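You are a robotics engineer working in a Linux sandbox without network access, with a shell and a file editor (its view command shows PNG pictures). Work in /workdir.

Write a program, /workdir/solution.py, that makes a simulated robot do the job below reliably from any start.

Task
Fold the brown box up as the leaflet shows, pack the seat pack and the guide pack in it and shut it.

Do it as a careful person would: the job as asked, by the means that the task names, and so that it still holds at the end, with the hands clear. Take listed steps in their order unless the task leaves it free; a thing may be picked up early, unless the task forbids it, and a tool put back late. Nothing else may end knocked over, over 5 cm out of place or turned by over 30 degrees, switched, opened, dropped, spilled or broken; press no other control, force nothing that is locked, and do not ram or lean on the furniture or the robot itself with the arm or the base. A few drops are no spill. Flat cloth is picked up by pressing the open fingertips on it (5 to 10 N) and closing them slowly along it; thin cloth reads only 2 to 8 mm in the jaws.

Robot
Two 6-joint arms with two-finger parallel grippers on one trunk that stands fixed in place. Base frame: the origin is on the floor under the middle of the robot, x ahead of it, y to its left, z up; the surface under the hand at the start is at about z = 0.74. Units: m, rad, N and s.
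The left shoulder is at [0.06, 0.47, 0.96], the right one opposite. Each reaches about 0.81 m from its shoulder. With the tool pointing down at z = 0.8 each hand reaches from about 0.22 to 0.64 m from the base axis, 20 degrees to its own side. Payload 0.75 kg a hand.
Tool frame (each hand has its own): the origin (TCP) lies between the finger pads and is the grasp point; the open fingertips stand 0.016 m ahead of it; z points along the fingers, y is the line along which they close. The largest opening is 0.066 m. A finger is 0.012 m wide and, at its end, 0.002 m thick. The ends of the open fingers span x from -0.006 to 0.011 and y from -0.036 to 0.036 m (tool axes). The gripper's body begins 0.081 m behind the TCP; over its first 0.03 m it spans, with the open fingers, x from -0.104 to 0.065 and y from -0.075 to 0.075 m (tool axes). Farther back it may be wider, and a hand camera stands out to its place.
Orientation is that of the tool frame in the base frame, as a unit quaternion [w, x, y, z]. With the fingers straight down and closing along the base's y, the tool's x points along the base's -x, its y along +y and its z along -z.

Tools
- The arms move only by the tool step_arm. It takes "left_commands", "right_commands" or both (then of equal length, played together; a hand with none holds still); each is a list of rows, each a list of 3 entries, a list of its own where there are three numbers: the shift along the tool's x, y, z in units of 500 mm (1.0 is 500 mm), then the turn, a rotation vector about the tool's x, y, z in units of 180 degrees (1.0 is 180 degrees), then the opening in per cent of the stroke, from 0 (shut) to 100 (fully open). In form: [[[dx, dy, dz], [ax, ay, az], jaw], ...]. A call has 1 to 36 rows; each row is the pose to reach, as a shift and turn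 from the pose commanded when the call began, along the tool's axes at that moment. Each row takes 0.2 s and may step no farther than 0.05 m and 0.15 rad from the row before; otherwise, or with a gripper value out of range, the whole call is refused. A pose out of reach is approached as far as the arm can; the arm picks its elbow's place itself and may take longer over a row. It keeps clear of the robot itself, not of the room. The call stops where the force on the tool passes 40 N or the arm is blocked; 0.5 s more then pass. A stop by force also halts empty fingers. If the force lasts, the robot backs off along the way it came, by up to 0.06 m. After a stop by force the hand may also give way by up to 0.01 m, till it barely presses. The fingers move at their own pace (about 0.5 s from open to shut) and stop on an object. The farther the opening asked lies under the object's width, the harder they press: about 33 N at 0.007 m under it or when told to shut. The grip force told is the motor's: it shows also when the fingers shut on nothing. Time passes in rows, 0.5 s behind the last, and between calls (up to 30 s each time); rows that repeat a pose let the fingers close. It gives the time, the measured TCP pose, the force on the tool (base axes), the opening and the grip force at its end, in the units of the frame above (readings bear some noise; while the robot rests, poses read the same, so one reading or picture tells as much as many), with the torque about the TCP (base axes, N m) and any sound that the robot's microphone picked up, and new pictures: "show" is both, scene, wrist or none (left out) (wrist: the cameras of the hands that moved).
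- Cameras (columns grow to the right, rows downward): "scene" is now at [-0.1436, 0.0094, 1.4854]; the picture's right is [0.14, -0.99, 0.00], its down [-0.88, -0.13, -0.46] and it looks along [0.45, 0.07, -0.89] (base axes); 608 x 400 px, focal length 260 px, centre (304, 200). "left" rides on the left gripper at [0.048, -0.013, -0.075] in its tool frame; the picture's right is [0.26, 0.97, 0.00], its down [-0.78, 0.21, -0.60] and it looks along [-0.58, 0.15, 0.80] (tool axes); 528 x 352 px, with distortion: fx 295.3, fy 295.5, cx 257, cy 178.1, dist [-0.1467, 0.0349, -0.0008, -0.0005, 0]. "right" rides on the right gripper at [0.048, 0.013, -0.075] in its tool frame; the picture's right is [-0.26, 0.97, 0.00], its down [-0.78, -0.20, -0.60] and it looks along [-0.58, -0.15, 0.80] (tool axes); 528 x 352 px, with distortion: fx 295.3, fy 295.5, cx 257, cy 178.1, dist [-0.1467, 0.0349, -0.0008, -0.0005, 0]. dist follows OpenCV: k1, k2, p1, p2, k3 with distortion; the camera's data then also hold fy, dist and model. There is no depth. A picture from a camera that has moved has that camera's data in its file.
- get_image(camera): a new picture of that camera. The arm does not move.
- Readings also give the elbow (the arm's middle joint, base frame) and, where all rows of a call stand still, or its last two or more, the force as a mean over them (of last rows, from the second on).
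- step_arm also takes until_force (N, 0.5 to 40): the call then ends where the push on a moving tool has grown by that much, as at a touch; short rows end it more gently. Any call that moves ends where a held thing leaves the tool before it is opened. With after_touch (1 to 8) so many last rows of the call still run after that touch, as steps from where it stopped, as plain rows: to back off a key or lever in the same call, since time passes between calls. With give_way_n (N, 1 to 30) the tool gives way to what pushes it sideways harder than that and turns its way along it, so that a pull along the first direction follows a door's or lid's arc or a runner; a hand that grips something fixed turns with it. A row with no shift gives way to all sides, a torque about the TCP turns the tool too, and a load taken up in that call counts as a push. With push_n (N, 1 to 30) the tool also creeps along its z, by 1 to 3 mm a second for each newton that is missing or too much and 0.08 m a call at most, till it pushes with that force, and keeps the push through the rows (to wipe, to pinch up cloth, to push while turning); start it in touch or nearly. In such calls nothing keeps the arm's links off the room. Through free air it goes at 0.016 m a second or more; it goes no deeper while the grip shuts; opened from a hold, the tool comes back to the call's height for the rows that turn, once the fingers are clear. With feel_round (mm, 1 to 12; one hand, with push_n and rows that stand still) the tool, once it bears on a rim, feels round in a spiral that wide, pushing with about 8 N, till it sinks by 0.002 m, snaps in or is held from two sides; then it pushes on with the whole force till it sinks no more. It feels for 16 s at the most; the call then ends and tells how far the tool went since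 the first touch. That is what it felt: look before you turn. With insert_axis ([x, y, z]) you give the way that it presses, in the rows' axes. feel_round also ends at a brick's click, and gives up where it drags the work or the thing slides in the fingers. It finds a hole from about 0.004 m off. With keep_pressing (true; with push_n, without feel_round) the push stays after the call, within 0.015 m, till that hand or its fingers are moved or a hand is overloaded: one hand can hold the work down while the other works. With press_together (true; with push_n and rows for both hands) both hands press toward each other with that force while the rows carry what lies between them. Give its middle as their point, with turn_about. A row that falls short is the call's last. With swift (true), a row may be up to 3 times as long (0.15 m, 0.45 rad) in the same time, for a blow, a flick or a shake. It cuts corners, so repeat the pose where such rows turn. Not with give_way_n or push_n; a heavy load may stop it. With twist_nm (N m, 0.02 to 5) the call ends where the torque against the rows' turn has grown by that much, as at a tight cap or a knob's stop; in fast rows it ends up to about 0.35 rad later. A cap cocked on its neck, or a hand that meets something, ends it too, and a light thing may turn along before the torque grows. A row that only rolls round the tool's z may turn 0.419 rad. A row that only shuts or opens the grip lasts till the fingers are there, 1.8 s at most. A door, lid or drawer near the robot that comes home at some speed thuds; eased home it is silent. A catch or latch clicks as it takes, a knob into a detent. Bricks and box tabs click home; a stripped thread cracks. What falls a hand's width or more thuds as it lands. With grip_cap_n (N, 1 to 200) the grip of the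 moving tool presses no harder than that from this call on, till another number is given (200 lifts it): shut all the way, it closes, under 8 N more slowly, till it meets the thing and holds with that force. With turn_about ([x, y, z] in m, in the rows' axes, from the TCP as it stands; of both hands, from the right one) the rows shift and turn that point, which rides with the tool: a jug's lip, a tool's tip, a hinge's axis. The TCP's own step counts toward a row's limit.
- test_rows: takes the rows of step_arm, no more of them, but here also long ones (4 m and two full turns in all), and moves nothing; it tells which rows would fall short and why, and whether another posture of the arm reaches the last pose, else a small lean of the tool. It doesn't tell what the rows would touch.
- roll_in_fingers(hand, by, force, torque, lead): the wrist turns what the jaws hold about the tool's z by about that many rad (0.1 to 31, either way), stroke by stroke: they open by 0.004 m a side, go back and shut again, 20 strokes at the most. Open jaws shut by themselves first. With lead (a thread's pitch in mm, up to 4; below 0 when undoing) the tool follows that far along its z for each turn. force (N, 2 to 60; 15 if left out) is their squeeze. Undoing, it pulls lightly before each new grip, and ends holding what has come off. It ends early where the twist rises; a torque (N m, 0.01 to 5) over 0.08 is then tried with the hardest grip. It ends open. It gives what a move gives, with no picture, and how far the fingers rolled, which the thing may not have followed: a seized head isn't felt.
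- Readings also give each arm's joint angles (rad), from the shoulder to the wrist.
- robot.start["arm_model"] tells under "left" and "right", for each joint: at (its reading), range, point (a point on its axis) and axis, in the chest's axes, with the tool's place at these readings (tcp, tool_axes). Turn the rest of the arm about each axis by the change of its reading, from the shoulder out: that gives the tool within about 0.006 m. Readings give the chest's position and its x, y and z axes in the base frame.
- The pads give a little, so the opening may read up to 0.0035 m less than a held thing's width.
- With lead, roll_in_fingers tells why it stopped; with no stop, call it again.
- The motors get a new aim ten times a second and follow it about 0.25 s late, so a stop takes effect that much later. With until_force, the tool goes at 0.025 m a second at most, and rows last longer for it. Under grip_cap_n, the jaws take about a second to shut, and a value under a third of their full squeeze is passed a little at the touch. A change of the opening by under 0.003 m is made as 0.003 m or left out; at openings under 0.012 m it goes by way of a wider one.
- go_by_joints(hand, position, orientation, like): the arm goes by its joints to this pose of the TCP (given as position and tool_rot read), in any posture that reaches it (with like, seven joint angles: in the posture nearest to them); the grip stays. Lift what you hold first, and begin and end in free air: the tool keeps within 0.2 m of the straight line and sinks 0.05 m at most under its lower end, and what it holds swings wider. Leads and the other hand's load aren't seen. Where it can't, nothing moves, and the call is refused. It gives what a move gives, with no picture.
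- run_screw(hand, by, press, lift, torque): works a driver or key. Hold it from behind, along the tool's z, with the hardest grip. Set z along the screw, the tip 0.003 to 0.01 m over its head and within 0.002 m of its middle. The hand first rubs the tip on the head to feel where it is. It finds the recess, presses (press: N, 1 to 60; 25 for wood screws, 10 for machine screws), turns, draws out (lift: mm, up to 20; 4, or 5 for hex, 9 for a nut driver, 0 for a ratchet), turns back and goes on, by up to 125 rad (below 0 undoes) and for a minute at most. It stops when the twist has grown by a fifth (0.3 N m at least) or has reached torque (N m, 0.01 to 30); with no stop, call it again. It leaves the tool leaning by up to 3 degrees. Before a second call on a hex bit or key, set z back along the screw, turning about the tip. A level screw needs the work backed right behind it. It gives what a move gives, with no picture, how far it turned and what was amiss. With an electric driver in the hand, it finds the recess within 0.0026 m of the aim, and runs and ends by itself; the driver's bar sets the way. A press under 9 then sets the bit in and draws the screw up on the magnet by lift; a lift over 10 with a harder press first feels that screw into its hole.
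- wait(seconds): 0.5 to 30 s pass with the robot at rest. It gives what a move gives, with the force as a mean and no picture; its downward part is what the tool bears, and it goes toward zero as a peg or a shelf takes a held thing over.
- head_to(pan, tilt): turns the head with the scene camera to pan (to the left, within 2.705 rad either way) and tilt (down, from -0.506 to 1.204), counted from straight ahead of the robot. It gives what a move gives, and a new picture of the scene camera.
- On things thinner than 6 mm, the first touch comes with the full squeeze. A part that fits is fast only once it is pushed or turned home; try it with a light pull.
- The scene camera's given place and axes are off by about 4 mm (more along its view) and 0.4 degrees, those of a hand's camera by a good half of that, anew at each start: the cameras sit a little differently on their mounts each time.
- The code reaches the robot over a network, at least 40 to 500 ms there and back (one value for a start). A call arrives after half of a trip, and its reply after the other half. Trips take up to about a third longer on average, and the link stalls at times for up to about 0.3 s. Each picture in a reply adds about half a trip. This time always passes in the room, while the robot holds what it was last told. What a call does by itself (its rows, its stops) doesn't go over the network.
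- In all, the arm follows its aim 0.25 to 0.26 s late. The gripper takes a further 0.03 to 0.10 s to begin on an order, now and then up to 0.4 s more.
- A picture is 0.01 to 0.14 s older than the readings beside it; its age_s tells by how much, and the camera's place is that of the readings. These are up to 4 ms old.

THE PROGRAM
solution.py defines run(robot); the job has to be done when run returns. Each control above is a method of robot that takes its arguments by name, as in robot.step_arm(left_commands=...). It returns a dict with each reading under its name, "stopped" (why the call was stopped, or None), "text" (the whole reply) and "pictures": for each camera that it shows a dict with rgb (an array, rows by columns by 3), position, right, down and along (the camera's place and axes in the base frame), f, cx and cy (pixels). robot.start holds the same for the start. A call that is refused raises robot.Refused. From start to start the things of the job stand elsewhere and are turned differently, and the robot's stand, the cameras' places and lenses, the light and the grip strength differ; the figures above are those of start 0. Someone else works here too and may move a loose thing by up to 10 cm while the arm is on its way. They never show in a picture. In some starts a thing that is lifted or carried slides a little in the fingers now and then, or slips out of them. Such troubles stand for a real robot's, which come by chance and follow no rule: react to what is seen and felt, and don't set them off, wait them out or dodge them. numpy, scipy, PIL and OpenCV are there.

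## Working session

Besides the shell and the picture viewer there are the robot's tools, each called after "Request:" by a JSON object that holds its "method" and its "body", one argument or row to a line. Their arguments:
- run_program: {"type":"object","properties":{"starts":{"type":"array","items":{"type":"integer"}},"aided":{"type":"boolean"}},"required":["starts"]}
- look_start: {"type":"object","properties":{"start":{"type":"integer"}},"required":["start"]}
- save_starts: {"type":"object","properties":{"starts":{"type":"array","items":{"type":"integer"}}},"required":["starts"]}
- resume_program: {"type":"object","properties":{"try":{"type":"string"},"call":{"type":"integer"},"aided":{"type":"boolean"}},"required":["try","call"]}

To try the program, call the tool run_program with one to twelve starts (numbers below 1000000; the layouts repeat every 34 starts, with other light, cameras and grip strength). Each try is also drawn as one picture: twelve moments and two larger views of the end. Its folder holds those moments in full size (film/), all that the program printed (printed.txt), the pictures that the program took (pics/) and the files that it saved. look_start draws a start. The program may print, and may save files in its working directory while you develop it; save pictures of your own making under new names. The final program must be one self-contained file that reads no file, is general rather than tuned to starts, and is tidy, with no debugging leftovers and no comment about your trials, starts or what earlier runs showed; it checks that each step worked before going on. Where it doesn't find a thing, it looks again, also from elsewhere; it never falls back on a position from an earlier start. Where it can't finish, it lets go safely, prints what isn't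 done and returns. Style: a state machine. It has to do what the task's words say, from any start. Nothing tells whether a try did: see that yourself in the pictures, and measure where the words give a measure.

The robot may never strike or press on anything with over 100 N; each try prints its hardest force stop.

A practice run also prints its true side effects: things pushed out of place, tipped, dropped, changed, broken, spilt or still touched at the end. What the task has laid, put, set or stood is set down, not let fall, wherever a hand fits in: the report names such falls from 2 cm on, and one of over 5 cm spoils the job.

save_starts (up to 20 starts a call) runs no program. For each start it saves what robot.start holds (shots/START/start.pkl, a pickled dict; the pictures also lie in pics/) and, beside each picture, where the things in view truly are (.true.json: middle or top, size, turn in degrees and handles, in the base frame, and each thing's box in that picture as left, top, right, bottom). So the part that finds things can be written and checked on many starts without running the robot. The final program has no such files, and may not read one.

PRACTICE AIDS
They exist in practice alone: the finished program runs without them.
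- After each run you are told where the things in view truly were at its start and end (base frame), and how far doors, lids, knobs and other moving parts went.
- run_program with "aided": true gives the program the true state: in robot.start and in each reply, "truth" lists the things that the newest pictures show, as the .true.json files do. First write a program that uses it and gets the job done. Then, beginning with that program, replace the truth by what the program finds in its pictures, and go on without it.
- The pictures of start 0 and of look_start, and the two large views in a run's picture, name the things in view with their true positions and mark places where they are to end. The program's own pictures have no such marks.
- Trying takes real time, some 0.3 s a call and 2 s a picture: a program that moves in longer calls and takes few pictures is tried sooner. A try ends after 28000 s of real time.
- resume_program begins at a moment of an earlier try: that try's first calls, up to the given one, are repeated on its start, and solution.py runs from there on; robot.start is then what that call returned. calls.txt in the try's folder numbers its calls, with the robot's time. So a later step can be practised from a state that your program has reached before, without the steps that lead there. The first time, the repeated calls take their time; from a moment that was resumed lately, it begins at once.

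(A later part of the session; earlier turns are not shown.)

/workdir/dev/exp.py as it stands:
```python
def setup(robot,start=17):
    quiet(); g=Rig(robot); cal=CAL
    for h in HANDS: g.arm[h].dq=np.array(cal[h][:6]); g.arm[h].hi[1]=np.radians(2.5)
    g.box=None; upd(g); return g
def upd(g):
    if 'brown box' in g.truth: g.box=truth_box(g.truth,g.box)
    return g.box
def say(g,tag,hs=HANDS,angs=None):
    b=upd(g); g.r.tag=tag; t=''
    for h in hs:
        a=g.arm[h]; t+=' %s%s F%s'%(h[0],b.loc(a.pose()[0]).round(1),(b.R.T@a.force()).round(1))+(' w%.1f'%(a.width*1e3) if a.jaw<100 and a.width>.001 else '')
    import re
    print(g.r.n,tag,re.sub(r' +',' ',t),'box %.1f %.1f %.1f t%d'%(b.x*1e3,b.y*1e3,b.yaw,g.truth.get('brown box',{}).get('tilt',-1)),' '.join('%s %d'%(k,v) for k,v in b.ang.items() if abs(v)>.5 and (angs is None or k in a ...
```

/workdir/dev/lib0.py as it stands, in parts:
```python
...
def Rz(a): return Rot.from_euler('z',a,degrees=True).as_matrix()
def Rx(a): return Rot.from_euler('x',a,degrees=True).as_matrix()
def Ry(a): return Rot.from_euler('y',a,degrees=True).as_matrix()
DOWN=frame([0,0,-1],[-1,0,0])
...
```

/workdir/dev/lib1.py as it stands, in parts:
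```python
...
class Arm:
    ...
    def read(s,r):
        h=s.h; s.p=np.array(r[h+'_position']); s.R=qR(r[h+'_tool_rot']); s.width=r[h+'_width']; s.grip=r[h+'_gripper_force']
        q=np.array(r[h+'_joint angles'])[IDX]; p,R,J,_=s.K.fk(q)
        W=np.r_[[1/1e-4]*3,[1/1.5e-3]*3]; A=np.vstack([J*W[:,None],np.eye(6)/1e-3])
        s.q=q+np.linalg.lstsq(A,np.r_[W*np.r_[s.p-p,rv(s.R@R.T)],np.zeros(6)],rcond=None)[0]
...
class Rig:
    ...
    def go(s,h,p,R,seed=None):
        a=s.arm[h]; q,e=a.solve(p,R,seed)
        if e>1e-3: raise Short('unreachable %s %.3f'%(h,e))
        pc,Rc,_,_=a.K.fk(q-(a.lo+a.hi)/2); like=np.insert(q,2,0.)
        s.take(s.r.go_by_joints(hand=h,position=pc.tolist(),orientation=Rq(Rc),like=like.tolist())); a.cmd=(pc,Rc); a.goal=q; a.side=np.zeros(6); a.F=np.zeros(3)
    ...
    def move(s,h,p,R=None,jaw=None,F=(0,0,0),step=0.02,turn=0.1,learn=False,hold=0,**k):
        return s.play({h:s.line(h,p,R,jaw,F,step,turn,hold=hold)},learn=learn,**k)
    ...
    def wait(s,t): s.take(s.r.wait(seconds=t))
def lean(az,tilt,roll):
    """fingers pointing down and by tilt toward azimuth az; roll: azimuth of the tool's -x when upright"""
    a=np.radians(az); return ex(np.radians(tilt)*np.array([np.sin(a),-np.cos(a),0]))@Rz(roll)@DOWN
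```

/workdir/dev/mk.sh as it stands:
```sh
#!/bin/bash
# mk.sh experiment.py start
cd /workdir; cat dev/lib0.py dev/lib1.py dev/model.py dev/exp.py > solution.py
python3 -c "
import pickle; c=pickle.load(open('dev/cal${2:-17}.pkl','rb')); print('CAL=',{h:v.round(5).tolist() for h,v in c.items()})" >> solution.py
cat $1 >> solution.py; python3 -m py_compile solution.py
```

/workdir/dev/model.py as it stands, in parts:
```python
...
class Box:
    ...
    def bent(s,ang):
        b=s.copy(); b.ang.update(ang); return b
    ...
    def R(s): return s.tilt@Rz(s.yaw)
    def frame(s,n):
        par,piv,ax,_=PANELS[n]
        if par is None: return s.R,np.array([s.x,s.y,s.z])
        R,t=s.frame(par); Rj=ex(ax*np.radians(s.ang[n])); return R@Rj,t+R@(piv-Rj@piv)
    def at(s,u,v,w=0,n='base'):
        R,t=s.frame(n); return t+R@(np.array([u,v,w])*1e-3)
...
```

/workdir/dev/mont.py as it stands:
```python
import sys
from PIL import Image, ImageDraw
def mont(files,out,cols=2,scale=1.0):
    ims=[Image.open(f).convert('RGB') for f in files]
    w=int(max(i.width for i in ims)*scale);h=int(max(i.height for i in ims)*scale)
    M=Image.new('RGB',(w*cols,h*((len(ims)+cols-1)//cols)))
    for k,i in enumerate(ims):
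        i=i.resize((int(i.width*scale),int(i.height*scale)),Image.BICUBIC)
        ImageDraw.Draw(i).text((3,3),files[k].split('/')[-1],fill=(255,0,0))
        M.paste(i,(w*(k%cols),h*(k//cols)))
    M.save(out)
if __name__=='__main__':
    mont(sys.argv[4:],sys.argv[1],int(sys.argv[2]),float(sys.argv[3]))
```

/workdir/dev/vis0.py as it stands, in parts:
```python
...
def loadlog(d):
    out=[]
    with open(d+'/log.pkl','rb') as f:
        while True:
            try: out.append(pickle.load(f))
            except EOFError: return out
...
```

```bash
cd /workdir; cat dev/vis0.py dev/calib.py dev/view.py; cat solution.py | tail -40
```

```text
import sys; sys.path.insert(0,'/workdir/dev')
from lib0 import *
from PIL import Image
from scipy.optimize import least_squares
def loadlog(d):
    out=[]
    with open(d+'/log.pkl','rb') as f:
        while True:
            try: out.append(pickle.load(f))
            except EOFError: return out
def loadpic(base):
    c=json.load(open(base+'.json')); c['rgb']=np.array(Image.open(base+'.png').convert('RGB')); return c
def camRT(c):
    R=np.column_stack([c['right'],c['down'],c['along']]); u,s,vt=np.linalg.svd(R); return np.array(c['position'],float),u@vt
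def project(c,P,pose=None):
    p,R=pose or camRT(c); Q=(np.atleast_2d(P)-p)@R; x=Q[:,0]/Q[:,2]; y=Q[:,1]/Q[:,2]
    k1,k2,p1,p2,k3=c.get('dist',np.zeros(5)); r2=x*x+y*y; d=1+r2*(k1+r2*(k2+r2*k3))
    return np.c_[c['f']*(x*d+2*p1*x*y+p2*(r2+2*x*x))+c['cx'],c.get('fy',c['f'])*(y*d+p1*(r2+2*y*y)+2*p2*x*y)+c['cy']]
def pert(pose,x): return pose[0]+x[:3],Rot.from_rotvec(x[3:]).as_matrix()@pose[1]
def rectify(c,pose,box,ur=(-.14,.14),vr=(-.3,.18),res=.0003,z=0.743):
    U,V=np.meshgrid(np.arange(ur[0],ur[1],res),np.arange(vr[0],vr[1],res),indexing='ij')
    Rb=Rz(np.degrees(box[2])); P=np.c_[U.ravel(),V.ravel(),0*U.ravel()]@Rb.T+[box[0],box[1],z]
    m=project(c,P,pose).reshape(*U.shape,2).astype(np.float32)
    return cv2.remap(c['rgb'],m[...,0],m[...,1],cv2.INTER_CUBIC)
from scipy.optimize import minimize
HALF=np.array([(0,161.5),(35,161.5),(37,164.5),(60,164.5),(62,161.5),(77,161.5),(77,114.6),(82,114.6),(82,68.2),(84.5,68.2),(84.5,122.4),(111,122.4),(122.7,103),(122.7,68.2),(124.7,68.2),(124.7,-68.2),(122.7,-68.2),(122.7,-100),(112,-118),(84.5,-118),(84.5,-68.2),(81.5,-68.2),(81.5,-114.5),(77,-114.5),(77,-121),(88,-126),(96,-135),(104,-146),(111.5,-159),(111.5,-227),(78,-241),(78,-247.6),(73,-247.6),(62,-282),(0,-282)],float)
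if os.path.exists('/workdir/dev/half.npy'): HALF=np.load('/workdir/dev/half.npy')
def outline(half=None):
    half=HALF if half is None else half
    return np.r_[half,half[-2:0:-1]*[-1,1]]*1e-3
def samples(poly,step=0.004,skip=0.003):
    P=[];N=[];I=[]
    for i,(a,b) in enumerate(zip(poly,np.roll(poly,-1,0))):
        L=np.linalg.norm(b-a)
        if L<0.008: continue
        t=(b-a)/L; n=np.array([-t[1],t[0]])
        for s in np.linspace(skip,L-skip,max(1,int((L-2*skip)/step)+1)): P.append(a+t*s);N.append(n);I.append((i,s/L))
    return np.array(P),np.array(N),np.array(I)
def bil(im,px):
    px=np.asarray(px,np.float32); sh=px.shape[:-1]; m=px.reshape(1,-1,2) if px.size<60000 else px.reshape(sh[0],-1,2)
    return cv2.remap(im,m[...,0],m[...,1],cv2.INTER_LINEAR,borderMode=cv2.BORDER_REPLICATE).reshape(*sh,*im.shape[2:])
def cardness(rgb):
    f=cv2.GaussianBlur(rgb.astype(np.float32),(0,0),0.6); s=f.sum(2)+30
    a=(f[...,0]-0.6*f[...,1]-0.4*f[...,2])/s*3; L=f.mean(2)
    lit=L>0.45*np.percentile(L,85)
    v=a[lit]; lo,hi=np.percentile(v,[10,90])
    t=(lo+hi)/2
    for _ in range(8): lo,hi=np.median(v[v<t]),np.median(v[v>=t]); t=(lo+hi)/2
    return ((a-t)/(hi-lo)*2).astype(np.float32),lit,L
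def b2w(box,uv,z):
    Rb=Rz(np.degrees(box[2])); return np.c_[uv,np.zeros(len(uv))]@Rb.T+np.c_[np.full(len(uv),box[0]),np.full(len(uv),box[1]),np.broadcast_to(z,len(uv))]
def coarse(c,box,pose,pivot=None):
    A,lit,L=cardness(c['rgb']); S=np.clip(A,-1,1)*lit
    P,N,I=samples(outline(),0.008); h,w=S.shape; x=np.zeros(3)
    def mk(x):
        R=Rot.from_rotvec(x).as_matrix(); return pose[0],R@pose[1]
    for d,sg in [(0.02,8),(0.01,4),(0.004,1.5)]:
        Sb=cv2.GaussianBlur(S.astype(np.float32),(0,0),sg)
        Pi,Po=b2w(box,P-N*d,.743),b2w(box,P+N*d,.743)
        def cost(x):
            a,b=project(c,Pi,mk(x)),project(c,Po,mk(x))
            ok=(a[:,0]>0)&(a[:,0]<w)&(a[:,1]>0)&(a[:,1]<h)&((Pi-pose[0])@pose[1][:,2]>0.6*np.linalg.norm(Pi-pose[0],axis=1))
            return -((bil(Sb,a)-bil(Sb,b))*ok).sum()
        st=[x] if d<0.02 else [np.radians(v) for v in [(0,0,0),(3,3,3),(-3,-3,3),(3,-3,-3),(-3,3,-3)]]
        x=min((minimize(cost,x0,method='Nelder-Mead',options=dict(initial_simplex=x0+np.r_[np.zeros((1,3)),np.eye(3)*d*2],xatol=1e-3,fatol=.1)) for x0 in st),key=lambda r:r.fun).x
    return mk(x)
def measure(c,box,pose,rng,poly=None):
    A,lit,L=cardness(c['rgb']); h,w=A.shape
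    dark=cv2.dilate(cv2.morphologyEx((~lit).astype(np.uint8),cv2.MORPH_OPEN,np.ones((7,7))),np.ones((7,7)))
    P,N,I=samples(outline() if poly is None else poly)
    W=b2w(box,P,.743); Nw=b2w([0,0,box[2]],N,0); facing=((pose[0]-W)*Nw).sum(1)>0
    z=np.where(facing,.740,.7429); W=b2w(box,P,z)
    a=project(c,W,pose); T=np.c_[-Nw[:,1],Nw[:,0],0*Nw[:,0]]; t=project(c,W+T*1e-3,pose)-a; t/=np.linalg.norm(t,axis=1)[:,None]
    n=np.c_[t[:,1],-t[:,0]]; n*=np.sign(((project(c,W+Nw*1e-3,pose)-a)*n).sum(1))[:,None]
    s=np.arange(-rng-3,rng+3.01,0.5); pts=a[:,None]+s[None,:,None]*n[:,None]
    V=bil(A,pts); G=V[:,:-8]-V[:,8:]; sc=s[4:-4]
    k=G[:,2:-2].argmax(1)+2; i=np.arange(len(k))
    lo=np.array([V[j,k[j]+8:k[j]+11].mean() for j in i]); hi=np.array([V[j,k[j]-2:k[j]+1].mean() for j in i])
    off=np.array([s[k[j]]-0.25+0.5*np.clip((V[j,k[j]:k[j]+9]-lo[j])/max(hi[j]-lo[j],1e-3),0,1).sum() for j in i])
    ok=(hi-lo>1.0)&(hi>0.3)&(lo<0)&(a[:,0]>6)&(a[:,0]<w-6)&(a[:,1]>6)&(a[:,1]<h-6)&(bil(dark,a+off[:,None]*n)==0)&((W-pose[0])@pose[1][:,2]>0.6*np.linalg.norm(W-pose[0],axis=1))
    return dict(W=W[ok],n=n[ok],px=(a+off[:,None]*n)[ok],I=I[ok],z=z[ok],N=N[ok],facing=facing[ok])
def refine(c,box,pose):
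    for rng in (8,4,3,2):
        m=measure(c,box,pose,rng)
        if len(m['W'])<20: return None,None,None
        f=least_squares(lambda x:np.r_[((project(c,m['W'],pert(pose,x))-m['px'])*m['n']).sum(1),x[:3]*20],np.zeros(6),loss='cauchy',f_scale=rng/5,x_scale=[1e-3]*3+[3e-3]*3)
        pose=pert(pose,f.x)
    cov=np.linalg.inv(f.jac.T@f.jac)*0.25
    return pose,m,(np.median(abs(f.fun)),np.sqrt(np.diag(cov)))
def overlay(c,box,pose,m=None):
    im=cv2.resize(c['rgb'],None,fx=2,fy=2,interpolation=cv2.INTER_CUBIC)
    P,_,_=samples(outline(),0.002,0); W=b2w(box,P,.743)
    for p in project(c,W[(W-pose[0])@pose[1][:,2]>0.6*np.linalg.norm(W-pose[0],axis=1)],pose): cv2.circle(im,(int(p[0]*2+1),int(p[1]*2+1)),1,(255,0,0),-1)
    if m is not None:
        for p in m['px']: cv2.circle(im,(int(p[0]*2+1),int(p[1]*2+1)),1,(0,0,255),-1)
    return im
STD={'stopped','text','time_s','chest position','chest axes','head pan, tilt','truth','pictures','arm_model'}
def extras(r): return {k:v for k,v in r.items() if k not in STD and not k.startswith(('left_','right_')) and 'joints allow' not in k}
def track(L):
    cmd={}
    for name,k,r,tag in L:
        if name=='go_by_joints': cmd[k['hand']]=(np.array(k['position']),qR(k['orientation']))
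        elif name=='step_arm':
            for h in HANDS:
                if h+'_commands' in k and h in cmd:
                    row=k[h+'_commands'][-1]; c=cmd[h]; cmd[h]=(c[0]+c[1]@np.array(row[0])*.5,c[1]@Rot.from_rotvec(np.array(row[1])*np.pi).as_matrix())
        yield name,k,r,tag,dict(cmd)
exec(open('/workdir/dev/vis0.py').read())
def calibrate(d,box,verbose=True):
    L=loadlog(d); out={}; ims=[]
    for h in HANDS:
        K=Kin(L[0][2],h); D=[]
        for name,k,r,tag in L:
            if 'left_position' in r: last=r
            if name=='get_image' and h in r['pictures']:
                c=r['pictures'][h]; pose,m,q=refine(c,box,coarse(c,box,camRT(c)))
                if pose is None or q[0]>.5: print(h,'bad'); continue
                qq=np.array(last[h+'_joint angles'])[IDX]; D.append((c,qq,*K.fk(qq)[:2],m,pose))
        def campose(x,dd):
            c,qq,p,R,m,pose=dd; p2,R2,_,_=K.fk(qq+x[:6]); dR=R2@R.T; c0=camRT(c)
            return (p2+dR@(c0[0]-p)+R2@x[6:9],R2@Rot.from_rotvec(x[9:12]).as_matrix()@R2.T@dR@c0[1])
        res=lambda x:np.concatenate([((project(dd[0],dd[4]['W'],campose(x,dd))-dd[4]['px'])*dd[4]['n']).sum(1)/4 for dd in D]+[x[6:9]/.003,x[9:]/.004])
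        f=least_squares(res,np.zeros(12),loss='soft_l1',x_scale=1e-3)
        print(h,len(D),'res',(np.median(abs(f.fun))*4).round(2),'dq',np.degrees(f.x[:6]).round(2).tolist(),'mount',(f.x[6:9]*1e3).round(1),np.degrees(f.x[9:]).round(2))
        out[h]=f.x; ims+=[overlay(dd[0],box,campose(f.x,dd))[::3,::3] for dd in D[:6]]
    return out,ims
if __name__=='__main__':
    out,ims=calibrate(sys.argv[1],np.load('/workdir/dev/poses.npy')[int(sys.argv[2])%34]); pickle.dump(out,open('/workdir/dev/cal%s.pkl'%sys.argv[2],'wb'))
exec(open('/workdir/dev/vis0.py').read()); exec(open('/workdir/dev/lib1.py').read()); exec(open('/workdir/dev/model.py').read())
from scipy.spatial import ConvexHull
from scipy.optimize import nnls
PLATE=cuboid((0.0,0.187),(-.6,.6),(.775,.833))
def draw(solids,target,az,el,size=0.3,px=450):
    a,e=np.radians([az,el]); d=-np.array([np.cos(a)*np.cos(e),np.sin(a)*np.cos(e),np.sin(e)]); r=np.array([-np.sin(a),np.cos(a),0]); V=np.array([r,np.cross(d,r),d]); k=px/size
    im=np.full((px,px,3),255,np.uint8); Z=np.full((px,px),9.,np.float32); ID=np.zeros((px,px),np.int32); Y,X=np.mgrid[:px,:px]
    for si,(pts,col) in enumerate(solids):
        Q=(pts-target)@V.T; H=ConvexHull(Q)
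        for tri,eq in zip(H.simplices,H.equations):
            if eq[2]>-1e-4: continue
            m=np.zeros((px,px),np.uint8); cv2.fillConvexPoly(m,np.round((Q[tri,:2]*k+px/2)*16).astype(np.int32),1,shift=4); m=m>0
            z=np.clip(-(eq[3]+eq[0]*(X[m]-px/2)/k+eq[1]*(Y[m]-px/2)/k)/eq[2],Q[tri,2].min(),Q[tri,2].max()); ok=z<Z[m]; yy,xx=Y[m][ok],X[m][ok]
            Z[yy,xx]=z[ok]; ID[yy,xx]=si+1; im[yy,xx]=np.clip(np.array(col)*(0.55+0.45*abs(eq[:3]@unit([.3,.5,.8]))),0,255)
    im[(ID!=np.roll(ID,1,0))|(ID!=np.roll(ID,1,1))]=0
    return im
def hand_solids(h,p,R,w): return {k:v@R.T+p for k,v in hand_parts(h,w).items()}
def scene(box,hands,plate=True):
    S=[(cuboid((.22,.7),(-.6,.4),(.735,.74)),(150,200,170))]+([(PLATE,(120,120,130))] if plate else [])
    S+=[(v,(235,190,130) if k[:4] not in('fear','bear','wing','flap') else (240,160,110)) for k,v in box.slabs().items()]
    for h,(p,R,w) in hands.items(): S+=[(v,(110,140,255) if h=='left' else (255,110,130)) for v in hand_solids(h,p,R,w).values()]
    return S
def dist(A,B):
    D=(A[:,None]-B[None]).reshape(-1,3)*1e3; x,_=nnls(np.vstack([D.T,np.full(len(D),1e3)]),[0,0,0,1e3],maxiter=2000); return np.linalg.norm(D.T@x/x.sum())
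def gaps(box,hands,lim=8):
    H={h:hand_solids(h,*v) for h,v in hands.items()}; out=[]; O={**box.slabs(),'plate':PLATE}
    def near(a,b): return (np.maximum(a.min(0)-b.max(0),b.min(0)-a.max(0))<lim*1e-3).all()
    for h in H:
        for k,a in H[h].items():
            if a[:,2].min()<TABLE+lim*1e-3: out.append((h[0]+'.'+k,'table',(a[:,2].min()-TABLE)*1e3))
            for n,b in list(O.items())+([('R.'+n,b) for n,b in H['right'].items()] if h=='left' and 'right' in H else []):
                if near(a,b) and dist(a,b)<lim: out.append((h[0]+'.'+k,n,dist(a,b)))
    return ' '.join('%s/%s:%.1f'%o for o in out)
def states(d,cal):
    L=loadlog(d); arms={h:Arm(L[0][2] if 'arm_model' in L[0][2] else pickle.load(open('/workdir/shots/17/start.pkl','rb')),h) for h in HANDS}; box=None
    for h in HANDS: arms[h].dq=cal[h][:6]
    for i,(name,k,r,tag) in enumerate(L):
        if 'left_position' not in r: continue
        for a in arms.values(): a.read(r)
        T={t['name'].replace('brown box ',''):t for t in r['truth']}
        if 'brown box' in T: box=truth_box(T,box)
        yield i,tag,box,{h:(*a.pose(),a.width) for h,a in arms.items()}
def sheet(items,views,out='/tmp/a.png',cols=4,px=450):
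    ims=[]
    for tag,box,hands in items:
        for tg,az,el,size in views:
            im=draw(scene(box,hands,abs((az+box.yaw)%360-180)>60 or el>60),box.at(*tg),az+box.yaw,el,size,px); cv2.putText(im,tag,(4,14),0,.45,(200,0,0)); ims.append(im)
    ims+=[ims[0]*0]*(-len(ims)%cols)
    Image.fromarray(np.vstack([np.hstack(ims[i:i+cols]) for i in range(0,len(ims),cols)])).save(out)
            r=s.take(s.r.step_arm(**kw))
            if r['stopped'] or 'out of reach' in r['text']:
                raise Short(str(r['stopped'])+' '+' '.join(l for l in r['text'].split('\n') if 'out of reach' in l))
        if learn:
            for h in C:
                a=s.arm[h]; e=a.lag()
                for j in range(6):
                    if abs(C[h][1][j])>np.radians(.6) and abs(a.side[j])==1 and a.side[j]*C[h][1][j]>0 and (j not in(3,5) or abs(a.q[4])>.5):
                        b=a.lo if a.side[j]>0 else a.hi; b[j]+=0.5*np.clip(e[j]-b[j],-.005,.005)
        return r
    def line(s,h,p,R=None,jaw=None,F=(0,0,0),step=0.02,turn=0.1,start=None,hold=0):
        a=s.arm[h]; p0,R0,j0,F0=start or (*a.pose(a.goal),a.jaw,a.F)
        p=np.array(p,float); R=R0 if R is None else R; jaw=j0 if jaw is None else jaw; F=np.array(F,float)
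        w=rv(R@R0.T); n=max(1,int(np.ceil(max(np.linalg.norm(p-p0)/step,np.linalg.norm(w)/turn,np.linalg.norm(F-F0)/4))))
        return [(p0+(p-p0)*i/n,ex(w*i/n)@R0,jaw,F0+(F-F0)*i/n) for i in list(range(1,n+1))+[n]*hold]
    def move(s,h,p,R=None,jaw=None,F=(0,0,0),step=0.02,turn=0.1,learn=False,hold=0,**k):
        return s.play({h:s.line(h,p,R,jaw,F,step,turn,hold=hold)},learn=learn,**k)
    def look(s,cam): return s.take(s.r.get_image(camera=cam))['pictures'][cam]
    def wait(s,t): s.take(s.r.wait(seconds=t))
def lean(az,tilt,roll):
    """fingers pointing down and by tilt toward azimuth az; roll: azimuth of the tool's -x when upright"""
    a=np.radians(az); return ex(np.radians(tilt)*np.array([np.sin(a),-np.cos(a),0]))@Rz(roll)@DOWN
def run(robot):
    quiet()
    g=Rig(robot); box=g.truth['brown box']; c=np.array(box['centre']); c=c+Rz(box['yaw']-180)@[0,-0.03,0]
    g.go('right',np.array([.3,-.36,1.0]),DOWN); g.go('left',np.array([.3,.36,1.0]),DOWN)
    for h,sg in (('left',-1),('right',1)):
        a=g.arm[h]
        for roll,az,tilt,d in [(0,56,-10,.27),(56,56,-15,.26),(110,56,0,.24),(60,140,15,.22),(20,-20,10,.22),(150,56,10,.22),(90,56,5,.2)]:
            R=lean(az*sg,tilt,roll*sg); aim=R@unit(CAM[h][1][2]-0.1*CAM[h][1][1]); p=c-aim*d-R@CAM[h][0]+R@TIP
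            for k in range(12):
                q,e=a.solve(p,R)
                if e<1e-4 and q[2]>.4: break
                p=p+unit((a.K.pt[0]-p)*[1,1,0])*.015
            p[0]=max(p[0],.29)
            try:
                g.move(h,p,R,step=.03,learn=True); g.look(h)
                print(h,p.round(3),'err',((a.pose()[0]-p)*1e3).round(1),a.q.round(2),np.degrees(a.lo).round(2),np.degrees(a.hi).round(2))
            except Short as e: print(e); g.go(h,*a.pose())
        g.go(h,np.array([.3,-.33*sg,0.95]),Rz(56*sg)@DOWN)
```

View /workdir/start0/pics/000_scene.png

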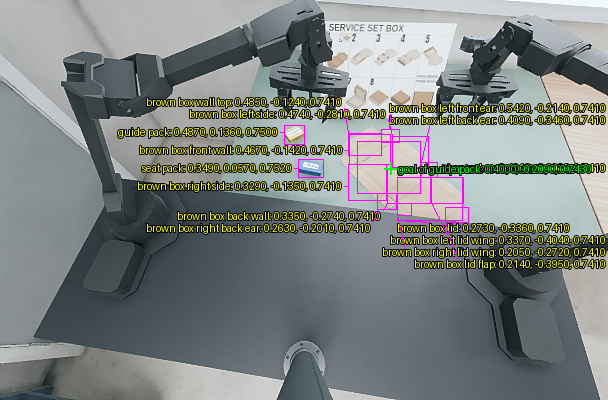

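```bash
mkdir -p /workdir/dev/x; cd /workdir; cat > dev/x/e1.py <<'EOF'
def run(robot):
    g=setup(robot); b=g.box; L,Rr=g.arm['left'],g.arm['right']
    say(g,'start')
    Z=np.array([0,0,1.])
    RL=b.R@lean(-100,25,0); RR=b.R@lean(0,8,-90)
    off=b.R@[.033,0,.0046]
    e0=b.at(-124.5,-45,-1.5)
    g.go('right',e0+off-b.R@[.006,0,0]+Z*.08,RR,seed=np.array([.9,0.3,1.2,0,1.2,2.9])); say(g,'r above')
    g.go('left',b.at(20,50,80),RL); say(g,'l above')
    g.move('left',b.at(20,50,15),RL,jaw=0,learn=True); say(g,'l near')
    g.move('left',b.at(20,50,1.5),RL,step=.005); say(g,'l touch')
    g.move('left',b.at(20,50,1.5),RL,F=(0,0,-10),hold=1); say(g,'l press')
    g.move('right',e0+off-b.R@[.006,0,0]+Z*.012,RR,learn=True); say(g,'r near')
    g.move('right',e0+off-b.R@[.006,0,0],RR,step=.004); say(g,'r down')
    g.move('right',e0+off-b.R@[.006,0,0],RR,F=(0,0,-2),step=.004,show='both'); say(g,'r down2')
    g.move('right',e0+off,RR,F=b.R@[4,0,-1],step=.002,show='both'); say(g,'r in')
    for a in (5,10,20,30,45):
        bb=upd(g).bent({'side-':a}); e=bb.at(-124.5,-45,-1.5,'side-'); d=bb.frame('side-')[0]@[1,0,0]
        g.move('right',e+off,RR,F=d*4,step=.003,show='both' if a in(10,45) else 'none'); say(g,'lift %d'%a)
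    g.wait(1); say(g,'wait')
EOF
dev/mk.sh dev/x/e1.py 17 && echo ok
```

```text
ok
```

Request:
{"method": "run_program", "body": {
  "starts": [17],
  "aided": true
}}

```text
start 17: the program ran to its end; ended at 20 s after 15 calls; force stops 0; side effects: set box is still touched; picture: runs/007_start17/film.png
truly, at the start (base frame, m): brown box middle [0.388, 0.015, 0.741], turned 175.0 degrees; seat pack middle [0.349, 0.347, 0.752], turned 72.0 degrees; brown box inside top [0.388, 0.013, 0.743], turned 175.0 degrees; guide pack middle [0.453, 0.274, 0.75], turned -45.0 degrees; brown box right side middle [0.285, 0.024, 0.741], turned to 0.0 degrees (shut 90.0, open 0.0); brown box right back ear middle [0.277, -0.068, 0.741], turned to 0.0 degrees (shut 90.0, open 0.0); brown box back wall middle [0.38, -0.078, 0.741], turned to -0.0 degrees (shut 90.0, open 0.0); brown box right front ear middle [0.293, 0.119, 0.741], turned to -0.0 degrees (shut 90.0, open 0.0); brown box right lid wing middle [0.279, -0.16, 0.741], turned to 0.0 degrees (shut 90.0, open 0.0); brown box front wall middle [0.396, 0.108, 0.741], turned to -0.0 degrees (shut 90.0, open 0.0); brown box lid middle [0.372, -0.166, 0.741], turned to 0.0 degrees (shut 90.0, open 0.0); brown box inner wall middle [0.4, 0.157, 0.741], turned to 0.0 degrees (shut 90.0, open 0.0); brown box wall top middle [0.398, 0.133, 0.741], turned to -0.0 degrees (shut 90.0, open 0.0); brown box left side middle [0.491, 0.006, 0.741], turned to 0.0 degrees (shut 90.0, open 0.0); brown box left back ear middle [0.482, -0.086, 0.741], turned to 0.0 degrees (shut 90.0, open 0.0); brown box left front ear middle [0.498, 0.101, 0.741], turned to -0.0 degrees (shut 90.0, open 0.0)
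truly, at the end (base frame, m): brown box middle [0.389, 0.018, 0.741], turned 177.0 degrees; seat pack middle [0.349, 0.347, 0.752], turned 72.0 degrees; brown box inside top [0.389, 0.016, 0.743], turned 177.0 degrees; guide pack middle [0.453, 0.274, 0.75], turned -45.0 degrees; brown box front wall middle [0.394, 0.111, 0.742], turned to 0.0 degrees (shut 90.0, open 0.0); brown box right back ear middle [0.281, -0.069, 0.742], turned to 0.0 degrees (shut 90.0, open 0.0); brown box wall top middle [0.396, 0.136, 0.742], turned to -0.0 degrees (shut 90.0, open 0.0); brown box right side middle [0.286, 0.023, 0.742], turned to 0.5 degrees (shut 90.0, open 0.0); brown box left front ear middle [0.497, 0.107, 0.742], turned to 0.0 degrees (shut 90.0, open 0.0); brown box inner wall middle [0.397, 0.16, 0.742], turned to -0.0 degrees (shut 90.0, open 0.0); brown box left side middle [0.492, 0.012, 0.742], turned to 0.0 degrees (shut 90.0, open 0.0); brown box back wall middle [0.384, -0.076, 0.741], turned to 0.0 degrees (shut 90.0, open 0.0); brown box right front ear middle [0.291, 0.118, 0.742], turned to 0.0 degrees (shut 90.0, open 0.0); brown box right lid wing middle [0.286, -0.161, 0.742], turned to 0.0 degrees (shut 90.0, open 0.0); brown box lid middle [0.379, -0.163, 0.742], turned to 0.0 degrees (shut 90.0, open 0.0); brown box left lid wing middle [0.472, -0.171, 0.742], turned to 0.0 degrees (shut 90.0, open 0.0)
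truly, parts that move: brown box right side turns from 90 (shut) to 0 (open) degrees: 0 at the start, 0 to 4.7 on the way, 0.5 at the end; brown box right back ear turns from 90 (shut) to 0 (open) degrees: 0 at the start, 0 to 0 on the way, 0 at the end; brown box back wall turns from 90 (shut) to 0 (open) degrees: -0 at the start, -0 to -0 on the way, 0 at the end; brown box right front ear turns from 90 (shut) to 0 (open) degrees: -0 at the start, -0 to -0 on the way, 0 at the end; brown box right lid wing turns from 90 (shut) to 0 (open) degrees: 0 at the start, 0 to 0 on the way, 0 at the end; brown box front wall turns from 90 (shut) to 0 (open) degrees: -0 at the start, -0 to -0 on the way, 0 at the end; brown box lid turns from 90 (shut) to 0 (open) degrees: 0 at the start, 0 to 0 on the way, 0 at the end; brown box inner wall turns from 90 (shut) to 0 (open) degrees: 0 at the start, 0 to 0 on the way, -0 at the end
```

```bash
cd /workdir/runs/007_start17; cat out.txt; ls . pics film; cat calls.txt | cut -c1-150 | head -20
```

```text
0 start  l[-80.8 349.5 287. ] F[-0. 0.2 -6.6] r[-103.4 -33.6 312.1] F[-0.5 -0.6 -4.7] box 388.0 15.0 -4.9 t0 
1 r above  l[-80.6 349.5 286.9] F[-0.5 0.3 -6. ] r[-97.1 -46.2 73.6] F[0.8 2.2 0.4] box 388.0 15.0 -4.9 t0 
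2 l above  l[19.9 53. 86.5] F[ 1.3 -2.5 -1.1] r[-97.5 -46.5 73. ] F[-0.2 0. 3.3] box 388.0 15.0 -4.9 t0 
3 l near  l[17.3 49.6 13.1] F[ 0.2 -1. -0.9] r[-97.6 -46.5 73.2] F[-0.1 0.1 3.2] box 388.0 15.0 -4.9 t0 
4 l touch  l[19.5 50.7 0.3] F[ 3.5 -3.1 -3.2] r[-97.5 -46.5 73.4] F[-0.2 -0.1 3.4] box 388.0 15.0 -4.9 t0 
5 l press  l[20.9 51. -0.2] F[-0.5 0. -7.4] r[-96.5 -47.5 73.8] F[-0.2 -0.2 3.4] box 386.8 16.4 -4.7 t0 
6 r near  l[20.9 50.9 -0.2] F[-0.4 -0.1 -7.5] r[-97.7 -47.6 13.9] F[ 0.6 0.7 -3.8] box 386.8 16.6 -4.7 t0 
7 r down  l[21.3 51. -0.2] F[-0.7 0.2 -7.2] r[-96.6 -44.4 3.9] F[ 1.6 1.3 -3.1] box 386.4 16.6 -4.5 t0 
8 r down2  l[21.1 51. -0.2] F[-0.6 0.2 -7.2] r[-96. -45.4 3.8] F[ 2.3 1.1 -7.8] box 386.2 16.8 -4.9 t0 
9 r in  l[21.2 51.2 -0.4] F[-0.7 -0. -7.3] r[-89.6 -44.9 3.8] F[ 5.8 2.2 -8.4] box 386.6 16.8 -4.5 t0 
10 lift 5  l[21. 51.2 -0.3] F[-0.9 -0.1 -7. ] r[-89.6 -45.3 4.3] F[ 1.8 -0.7 4.6] box 387.4 17.2 -4.3 t0 
11 lift 10  l[21. 51.1 -0.3] F[-0.9 -0.4 -7.7] r[-89.8 -45.2 7.6] F[ 1.8 -1.8 3.6] box 388.2 17.6 -3.9 t0 side- 4
12 lift 20  l[20.8 51.2 -0.3] F[-0.9 -0.6 -7.9] r[-82.6 -47.3 16.6] F[-0.3 -1.3 5.1] box 389.2 17.6 -3.2 t0 
13 lift 30  l[20.8 51.1 -0.2] F[-0.9 -0.6 -8. ] r[-78. -49. 22.9] F[-1.2 -2.3 6.3] box 389.2 17.6 -3.2 t0 
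14 lift 45  l[20.7 51.2 -0.2] F[-0.9 -0.7 -8. ] r[-74.7 -51. 28.7] F[-1.4 -2.3 7.3] box 389.2 17.6 -3.2 t0 
15 wait  l[20.8 51.3 -0.2] F[-1. -0.5 -7.8] r[-74. -49.9 30.2] F[-1.1 -2.1 6. ] box 389.0 17.6 -3.2 t0 
.:
calls.txt
film
film.png
log.pkl
out.txt
pics
printed.txt
solution.py

film:
00_0s.png
01_5s.png
02_5s.png
03_10s.png
04_11s.png
05_11s.png
06_12s.png
07_12s.png
08_14s.png
09_18s.png
10_18s.png
11_20s.png

pics:
000_left.json
000_left.png
000_right.json
000_right.png
000_scene.json
000_scene.png
010_right.json
010_right.png
010_scene.json
010_scene.png
011_right.json
011_right.png
011_scene.json
011_scene.png
013_right.json
013_right.png
013_scene.json
013_scene.png
016_right.json
016_right.png
016_scene.json
016_scene.png
1 2.0 s go_by_joints
2 3.7 s go_by_joints
3 5.1 s step_arm
4 6.2 s step_arm
5 7.6 s step_arm
6 8.9 s step_arm
7 10.1 s step_arm
8 10.9 s step_arm
9 12.3 s step_arm
10 13.3 s step_arm
11 14.2 s step_arm
12 15.5 s step_arm
13 16.6 s step_arm
14 18.0 s step_arm
15 19.6 s wait
```

View /workdir/runs/007_start17/film.png

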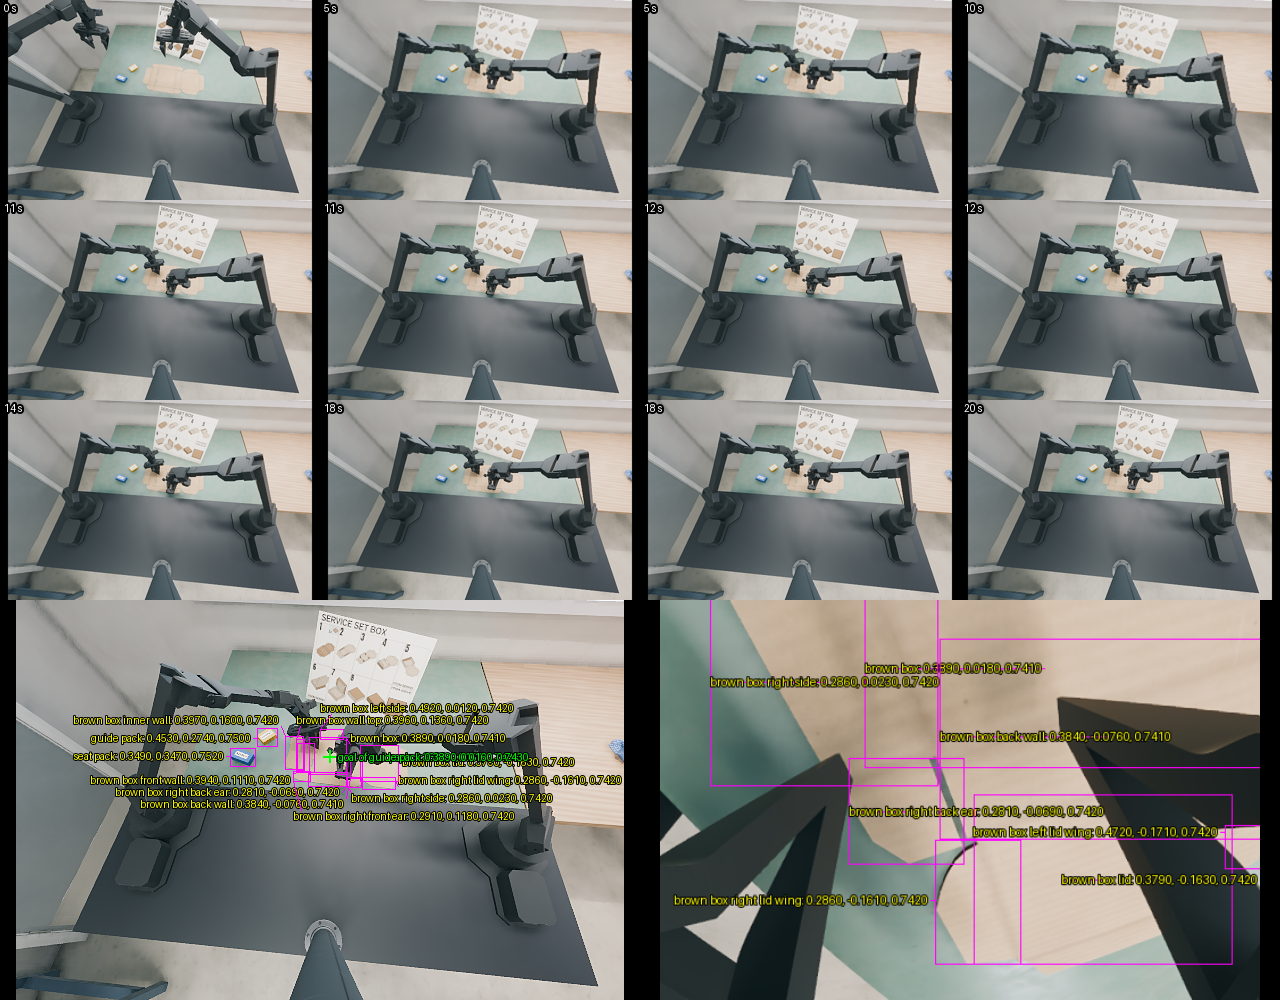

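```bash
cd /workdir/runs/007_start17; python3 ../../dev/mont.py /tmp/a.png 2 1.2 pics/010_right.png pics/011_right.png pics/013_right.png pics/016_right.png; python3 - <<'EOF'
import sys; sys.path.insert(0,'/workdir/dev')
exec(open('/workdir/dev/vis0.py').read())
L=loadlog('.')
for t in L[11][2]['truth'][:6]: print(t)
print(L[11][2]['text'][:1500])
EOF
```

```text
{'name': 'brown box', 'centre': [0.388, 0.018, 0.742], 'size': [0.163, 0.143, 0.003], 'yaw': 176.0, 'tilt': 0, 'foot_top_z': [0.74, 0.743]}
{'name': 'seat pack', 'centre': [0.349, 0.347, 0.752], 'size': [0.078, 0.042, 0.024], 'yaw': 72.0, 'tilt': 0, 'foot_top_z': [0.74, 0.764]}
{'name': 'brown box inside', 'top': [0.388, 0.016, 0.743], 'size': [0.136, 0.106], 'yaw': 176.0}
{'name': 'guide pack', 'centre': [0.453, 0.274, 0.75], 'size': [0.06, 0.046, 0.02], 'yaw': -45.0, 'tilt': 0, 'foot_top_z': [0.74, 0.76]}
{'name': 'brown box front wall', 'centre': [0.395, 0.111, 0.742], 'moves': 'turns', 'axis': [1.0, -0.07, 0.0], 'pivot': [0.393, 0.089, 0.741], 'now': 0.0, 'shut_open': [90.0, 0.0]}
{'name': 'brown box right back ear', 'centre': [0.279, -0.068, 0.743], 'handles': [[0.282, -0.086, 0.743]], 'moves': 'turns', 'axis': [-0.99, 0.07, 0.08], 'pivot': [0.28, -0.043, 0.743], 'now': 0.0, 'shut_open': [90.0, 0.0]}
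time_s: 14.2
left_position: [0.4228, 0.0736, 0.761]
left_tool_rot: [-0.049, 0.005, 0.974, -0.221]
left_contact_force: [9.6, -5.5, 5.9]
left_moment: [0.02, 0.18, 0.02]
left_width: 0.0
left_gripper_force: 22.6
left_joint angles: [0.682, 0.801, 0.0, 1.436, 0.593, 0.784, 0.269]
left_elbow: [0.2591, 0.308, 1.1261]
right_position: [0.2955, -0.0292, 0.7636]
right_tool_rot: [0.069, 0.706, 0.704, 0.041]
right_contact_force: [0.7, 12.5, -11.5]
right_moment: [0.25, -0.14, 0.17]
right_width: 0.0659
right_gripper_force: 0.5
right_joint angles: [1.141, 0.759, 0.0, 1.436, -0.197, 0.925, 2.833]
right_elbow: [0.164, -0.2428, 1.1361]
right joints allow a turn about the tool's z of: [0.175, -5.76]
chest position: [-0.0001, -0.0001, 0.96]
chest axes: [[1.0, 0.0, 0.0002], [0.0, 1.0, 0.0001], [-0.0002, -0.0001, 1.0]]
head pan, tilt: [0.091, 1.127]
```

View /tmp/a.png

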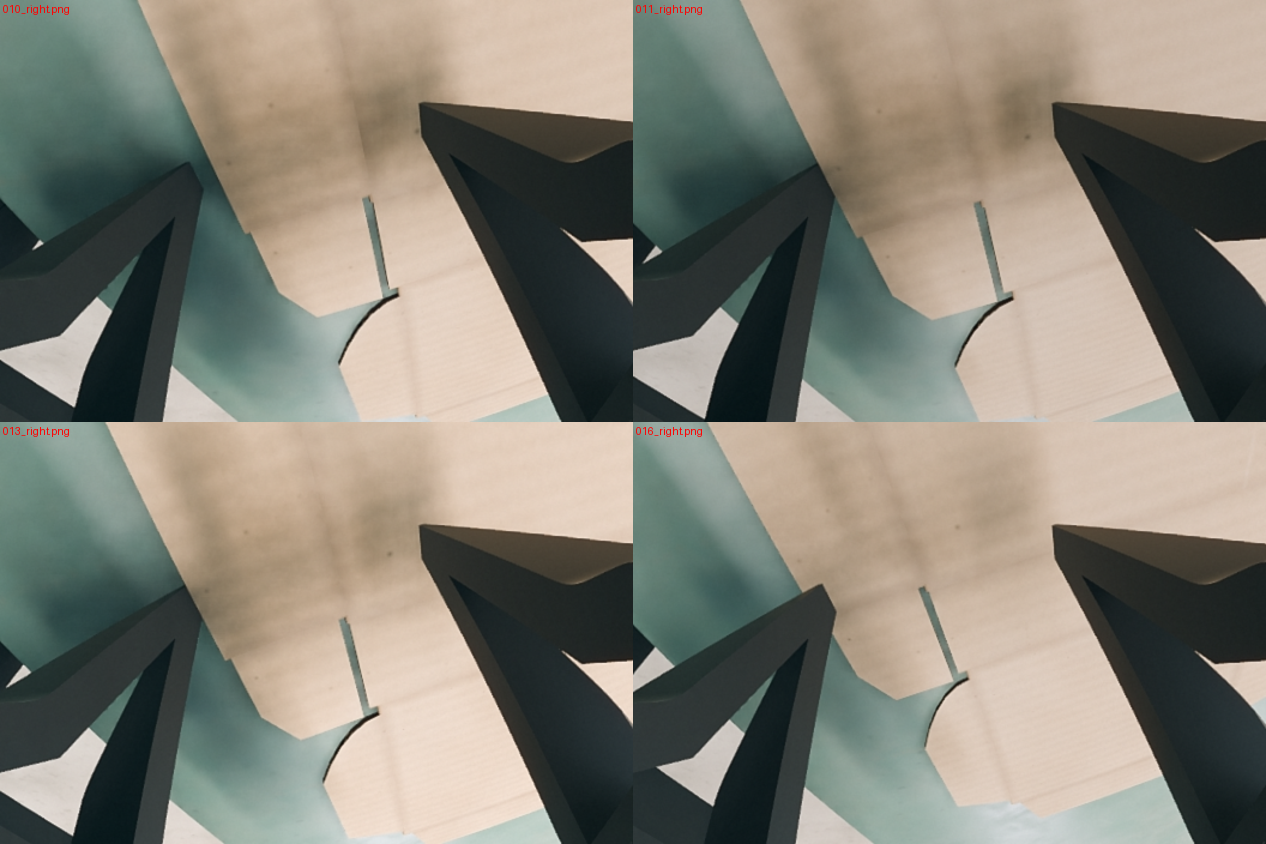

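```bash
cd /workdir; cat > dev/x/e2.py <<'EOF'
def pinch_pose(b,v,a,d,side=8,extra=0):
    ar=np.radians(a); E=np.array([43*np.cos(ar)+1.5*np.sin(ar),1.5+43*np.sin(ar)-1.5*np.cos(ar)]); I=np.array([-d,3.])
    th=np.degrees(np.arctan2(E[1]-I[1],E[0]-I[0])); w=np.linalg.norm(E-I)
    I[1]+=2*np.sin(np.radians(max(th,0))); M=(E+I)/2
    R=b.R@Ry(th)@Rx(side)@Rz(-90)@DOWN
    return b.at(-81.5-M[0],v,M[1]-1.5+5*np.sin(np.radians(abs(side)))),R,(w+extra)/.66,th
def run(robot):
    g=setup(robot); b=g.box; L,Rr=g.arm['left'],g.arm['right']
    say(g,'start'); H=['right']
    Z=np.array([0,0,1.]); v=-30
    p,R,j,th=pinch_pose(b,v,0,19,extra=4); p=p-b.R@[.002,0,0]
    g.go('right',p+Z*.08,R,seed=np.array([.9,0.3,1.2,0,1.2,2.9])); say(g,'r above',H)
    g.move('right',p+Z*.012,R,learn=True); say(g,'r near',H)
    g.move('right',p,R,step=.004); say(g,'r down',H)
    g.move('right',p,R,F=(0,0,-8),step=.004,show='wrist'); say(g,'r down2',H)
    for a,d in ((0,16),(5,14),(10,12),(20,10),(30,8),(40,7),(50,6)):
        p,R,j,th=pinch_pose(b,v,a,d)
        try: g.move('right',p,R,jaw=j-1,F=(0,0,-8),step=.003,turn=.04,hold=1,show='wrist' if a in(0,20,50) else 'none')
        except Short as e: print(e); break
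        say(g,'lift %d th %.0f j %.1f grip %.1f'%(a,th,j*.66,Rr.grip),H)
    g.move('right',p,R,jaw=100,F=(0,0,-8),hold=2); say(g,'open',H)
    g.wait(3); say(g,'wait',H)
    g.move('right',p+Z*.06,R,show='both'); say(g,'up',H)
    g.wait(20); say(g,'wait',H)
EOF
dev/mk.sh dev/x/e2.py 17 && echo ok
```

```text
ok
```

Request:
{"method": "run_program", "body": {
  "starts": [17],
  "aided": true
}}

```text
start 17: the program crashed; ended at 17 s after 12 calls; force stops 1, the hardest at 40 N; side effects: none; picture: runs/008_start17/film.png
truly, at the start (base frame, m): brown box middle [0.388, 0.015, 0.741], turned 175.0 degrees; seat pack middle [0.349, 0.347, 0.752], turned 72.0 degrees; brown box inside top [0.388, 0.013, 0.743], turned 175.0 degrees; guide pack middle [0.453, 0.274, 0.75], turned -45.0 degrees; brown box right side middle [0.285, 0.024, 0.741], turned to 0.0 degrees (shut 90.0, open 0.0); brown box right back ear middle [0.277, -0.068, 0.741], turned to 0.0 degrees (shut 90.0, open 0.0); brown box back wall middle [0.38, -0.078, 0.741], turned to -0.0 degrees (shut 90.0, open 0.0); brown box right front ear middle [0.293, 0.119, 0.741], turned to -0.0 degrees (shut 90.0, open 0.0); brown box right lid wing middle [0.279, -0.16, 0.741], turned to 0.0 degrees (shut 90.0, open 0.0); brown box front wall middle [0.396, 0.108, 0.741], turned to -0.0 degrees (shut 90.0, open 0.0); brown box lid middle [0.372, -0.166, 0.741], turned to 0.0 degrees (shut 90.0, open 0.0); brown box inner wall middle [0.4, 0.157, 0.741], turned to 0.0 degrees (shut 90.0, open 0.0); brown box wall top middle [0.398, 0.133, 0.741], turned to -0.0 degrees (shut 90.0, open 0.0); brown box left side middle [0.491, 0.006, 0.741], turned to 0.0 degrees (shut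 90.0, open 0.0); brown box left back ear middle [0.482, -0.086, 0.741], turned to 0.0 degrees (shut 90.0, open 0.0); brown box left front ear middle [0.498, 0.101, 0.741], turned to -0.0 degrees (shut 90.0, open 0.0)
truly, at the end (base frame, m): brown box middle [0.385, 0.017, 0.741], turned 175.0 degrees; seat pack middle [0.349, 0.347, 0.752], turned 72.0 degrees; brown box inside top [0.385, 0.015, 0.743], turned 175.0 degrees; guide pack middle [0.453, 0.274, 0.75], turned -45.0 degrees; brown box right side middle [0.284, 0.026, 0.75], turned to 22.3 degrees (shut 90.0, open 0.0); brown box right back ear middle [0.276, -0.067, 0.75], turned to 0.1 degrees (shut 90.0, open 0.0); brown box back wall middle [0.377, -0.076, 0.742], turned to 0.3 degrees (shut 90.0, open 0.0); brown box right front ear middle [0.292, 0.121, 0.75], turned to -0.0 degrees (shut 90.0, open 0.0); brown box right lid wing middle [0.276, -0.158, 0.742], turned to 0.0 degrees (shut 90.0, open 0.0); brown box front wall middle [0.393, 0.11, 0.742], turned to 0.2 degrees (shut 90.0, open 0.0); brown box lid middle [0.369, -0.164, 0.742], turned to -0.4 degrees (shut 90.0, open 0.0); brown box wall top middle [0.395, 0.135, 0.742], turned to 0.0 degrees (shut 90.0, open 0.0); brown box left side middle [0.488, 0.008, 0.742], turned to 0.1 degrees (shut 90.0, open 0.0); brown box inner wall middle [0.397, 0.159, 0.742], turned to -0.0 degrees (shut 90.0, open 0.0); brown box left front ear middle [0.496, 0.103, 0.742], turned to -0.0 degrees (shut 90.0, open 0.0); brown box left lid wing middle [0.462, -0.174, 0.742], turned to -0.0 degrees (shut 90.0, open 0.0)
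truly, parts that move: brown box right side turns from 90 (shut) to 0 (open) degrees: 0 at the start, 0 to 51.4 on the way, 22.3 at the end; brown box right back ear turns from 90 (shut) to 0 (open) degrees: 0 at the start, 0 to 0.1 on the way, 0.1 at the end; brown box back wall turns from 90 (shut) to 0 (open) degrees: -0 at the start, -0 to 0.3 on the way, 0.3 at the end; brown box right front ear turns from 90 (shut) to 0 (open) degrees: -0 at the start, -0 to -0 on the way, -0 at the end; brown box right lid wing turns from 90 (shut) to 0 (open) degrees: 0 at the start, 0 to 0 on the way, 0 at the end; brown box front wall turns from 90 (shut) to 0 (open) degrees: -0 at the start, -0 to 0.2 on the way, 0.2 at the end; brown box lid turns from 90 (shut) to 0 (open) degrees: 0 at the start, -0.4 to 0 on the way, -0.4 at the end; brown box inner wall turns from 90 (shut) to 0 (open) degrees: 0 at the start, 0 to 0 on the way, -0 at the end
Traceback (most recent call last):
  File "solution.py", line 273, in run
    g.move('right',p,R,jaw=100,F=(0,0,-8),hold=2); say(g,'open',H)
    ~~~~~~^^^^^^^^^^^^^^^^^^^^^^^^^^^^^^^^^^^^^^^
  File "solution.py", line 174, in move
    return s.play({h:s.line(h,p,R,jaw,F,step,turn,hold=hold)},learn=learn,**k)
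           ~~~~~~^^^^^^^^^^^^^^^^^^^^^^^^^^^^^^^^^^^^^^^^^^^^^^^^^^^^^^^^^^^^^
  File "solution.py", line 160, in play
    raise Short(str(r['stopped'])+' '+' '.join(l for l in r['text'].split('\n') if 'out of reach' in l))
<run_path>.Short: stopped in row 1 (right hand): the force on the tool passed its limit at 40 N (the readings are from after the stop); the commanded pose is now the measured one
```

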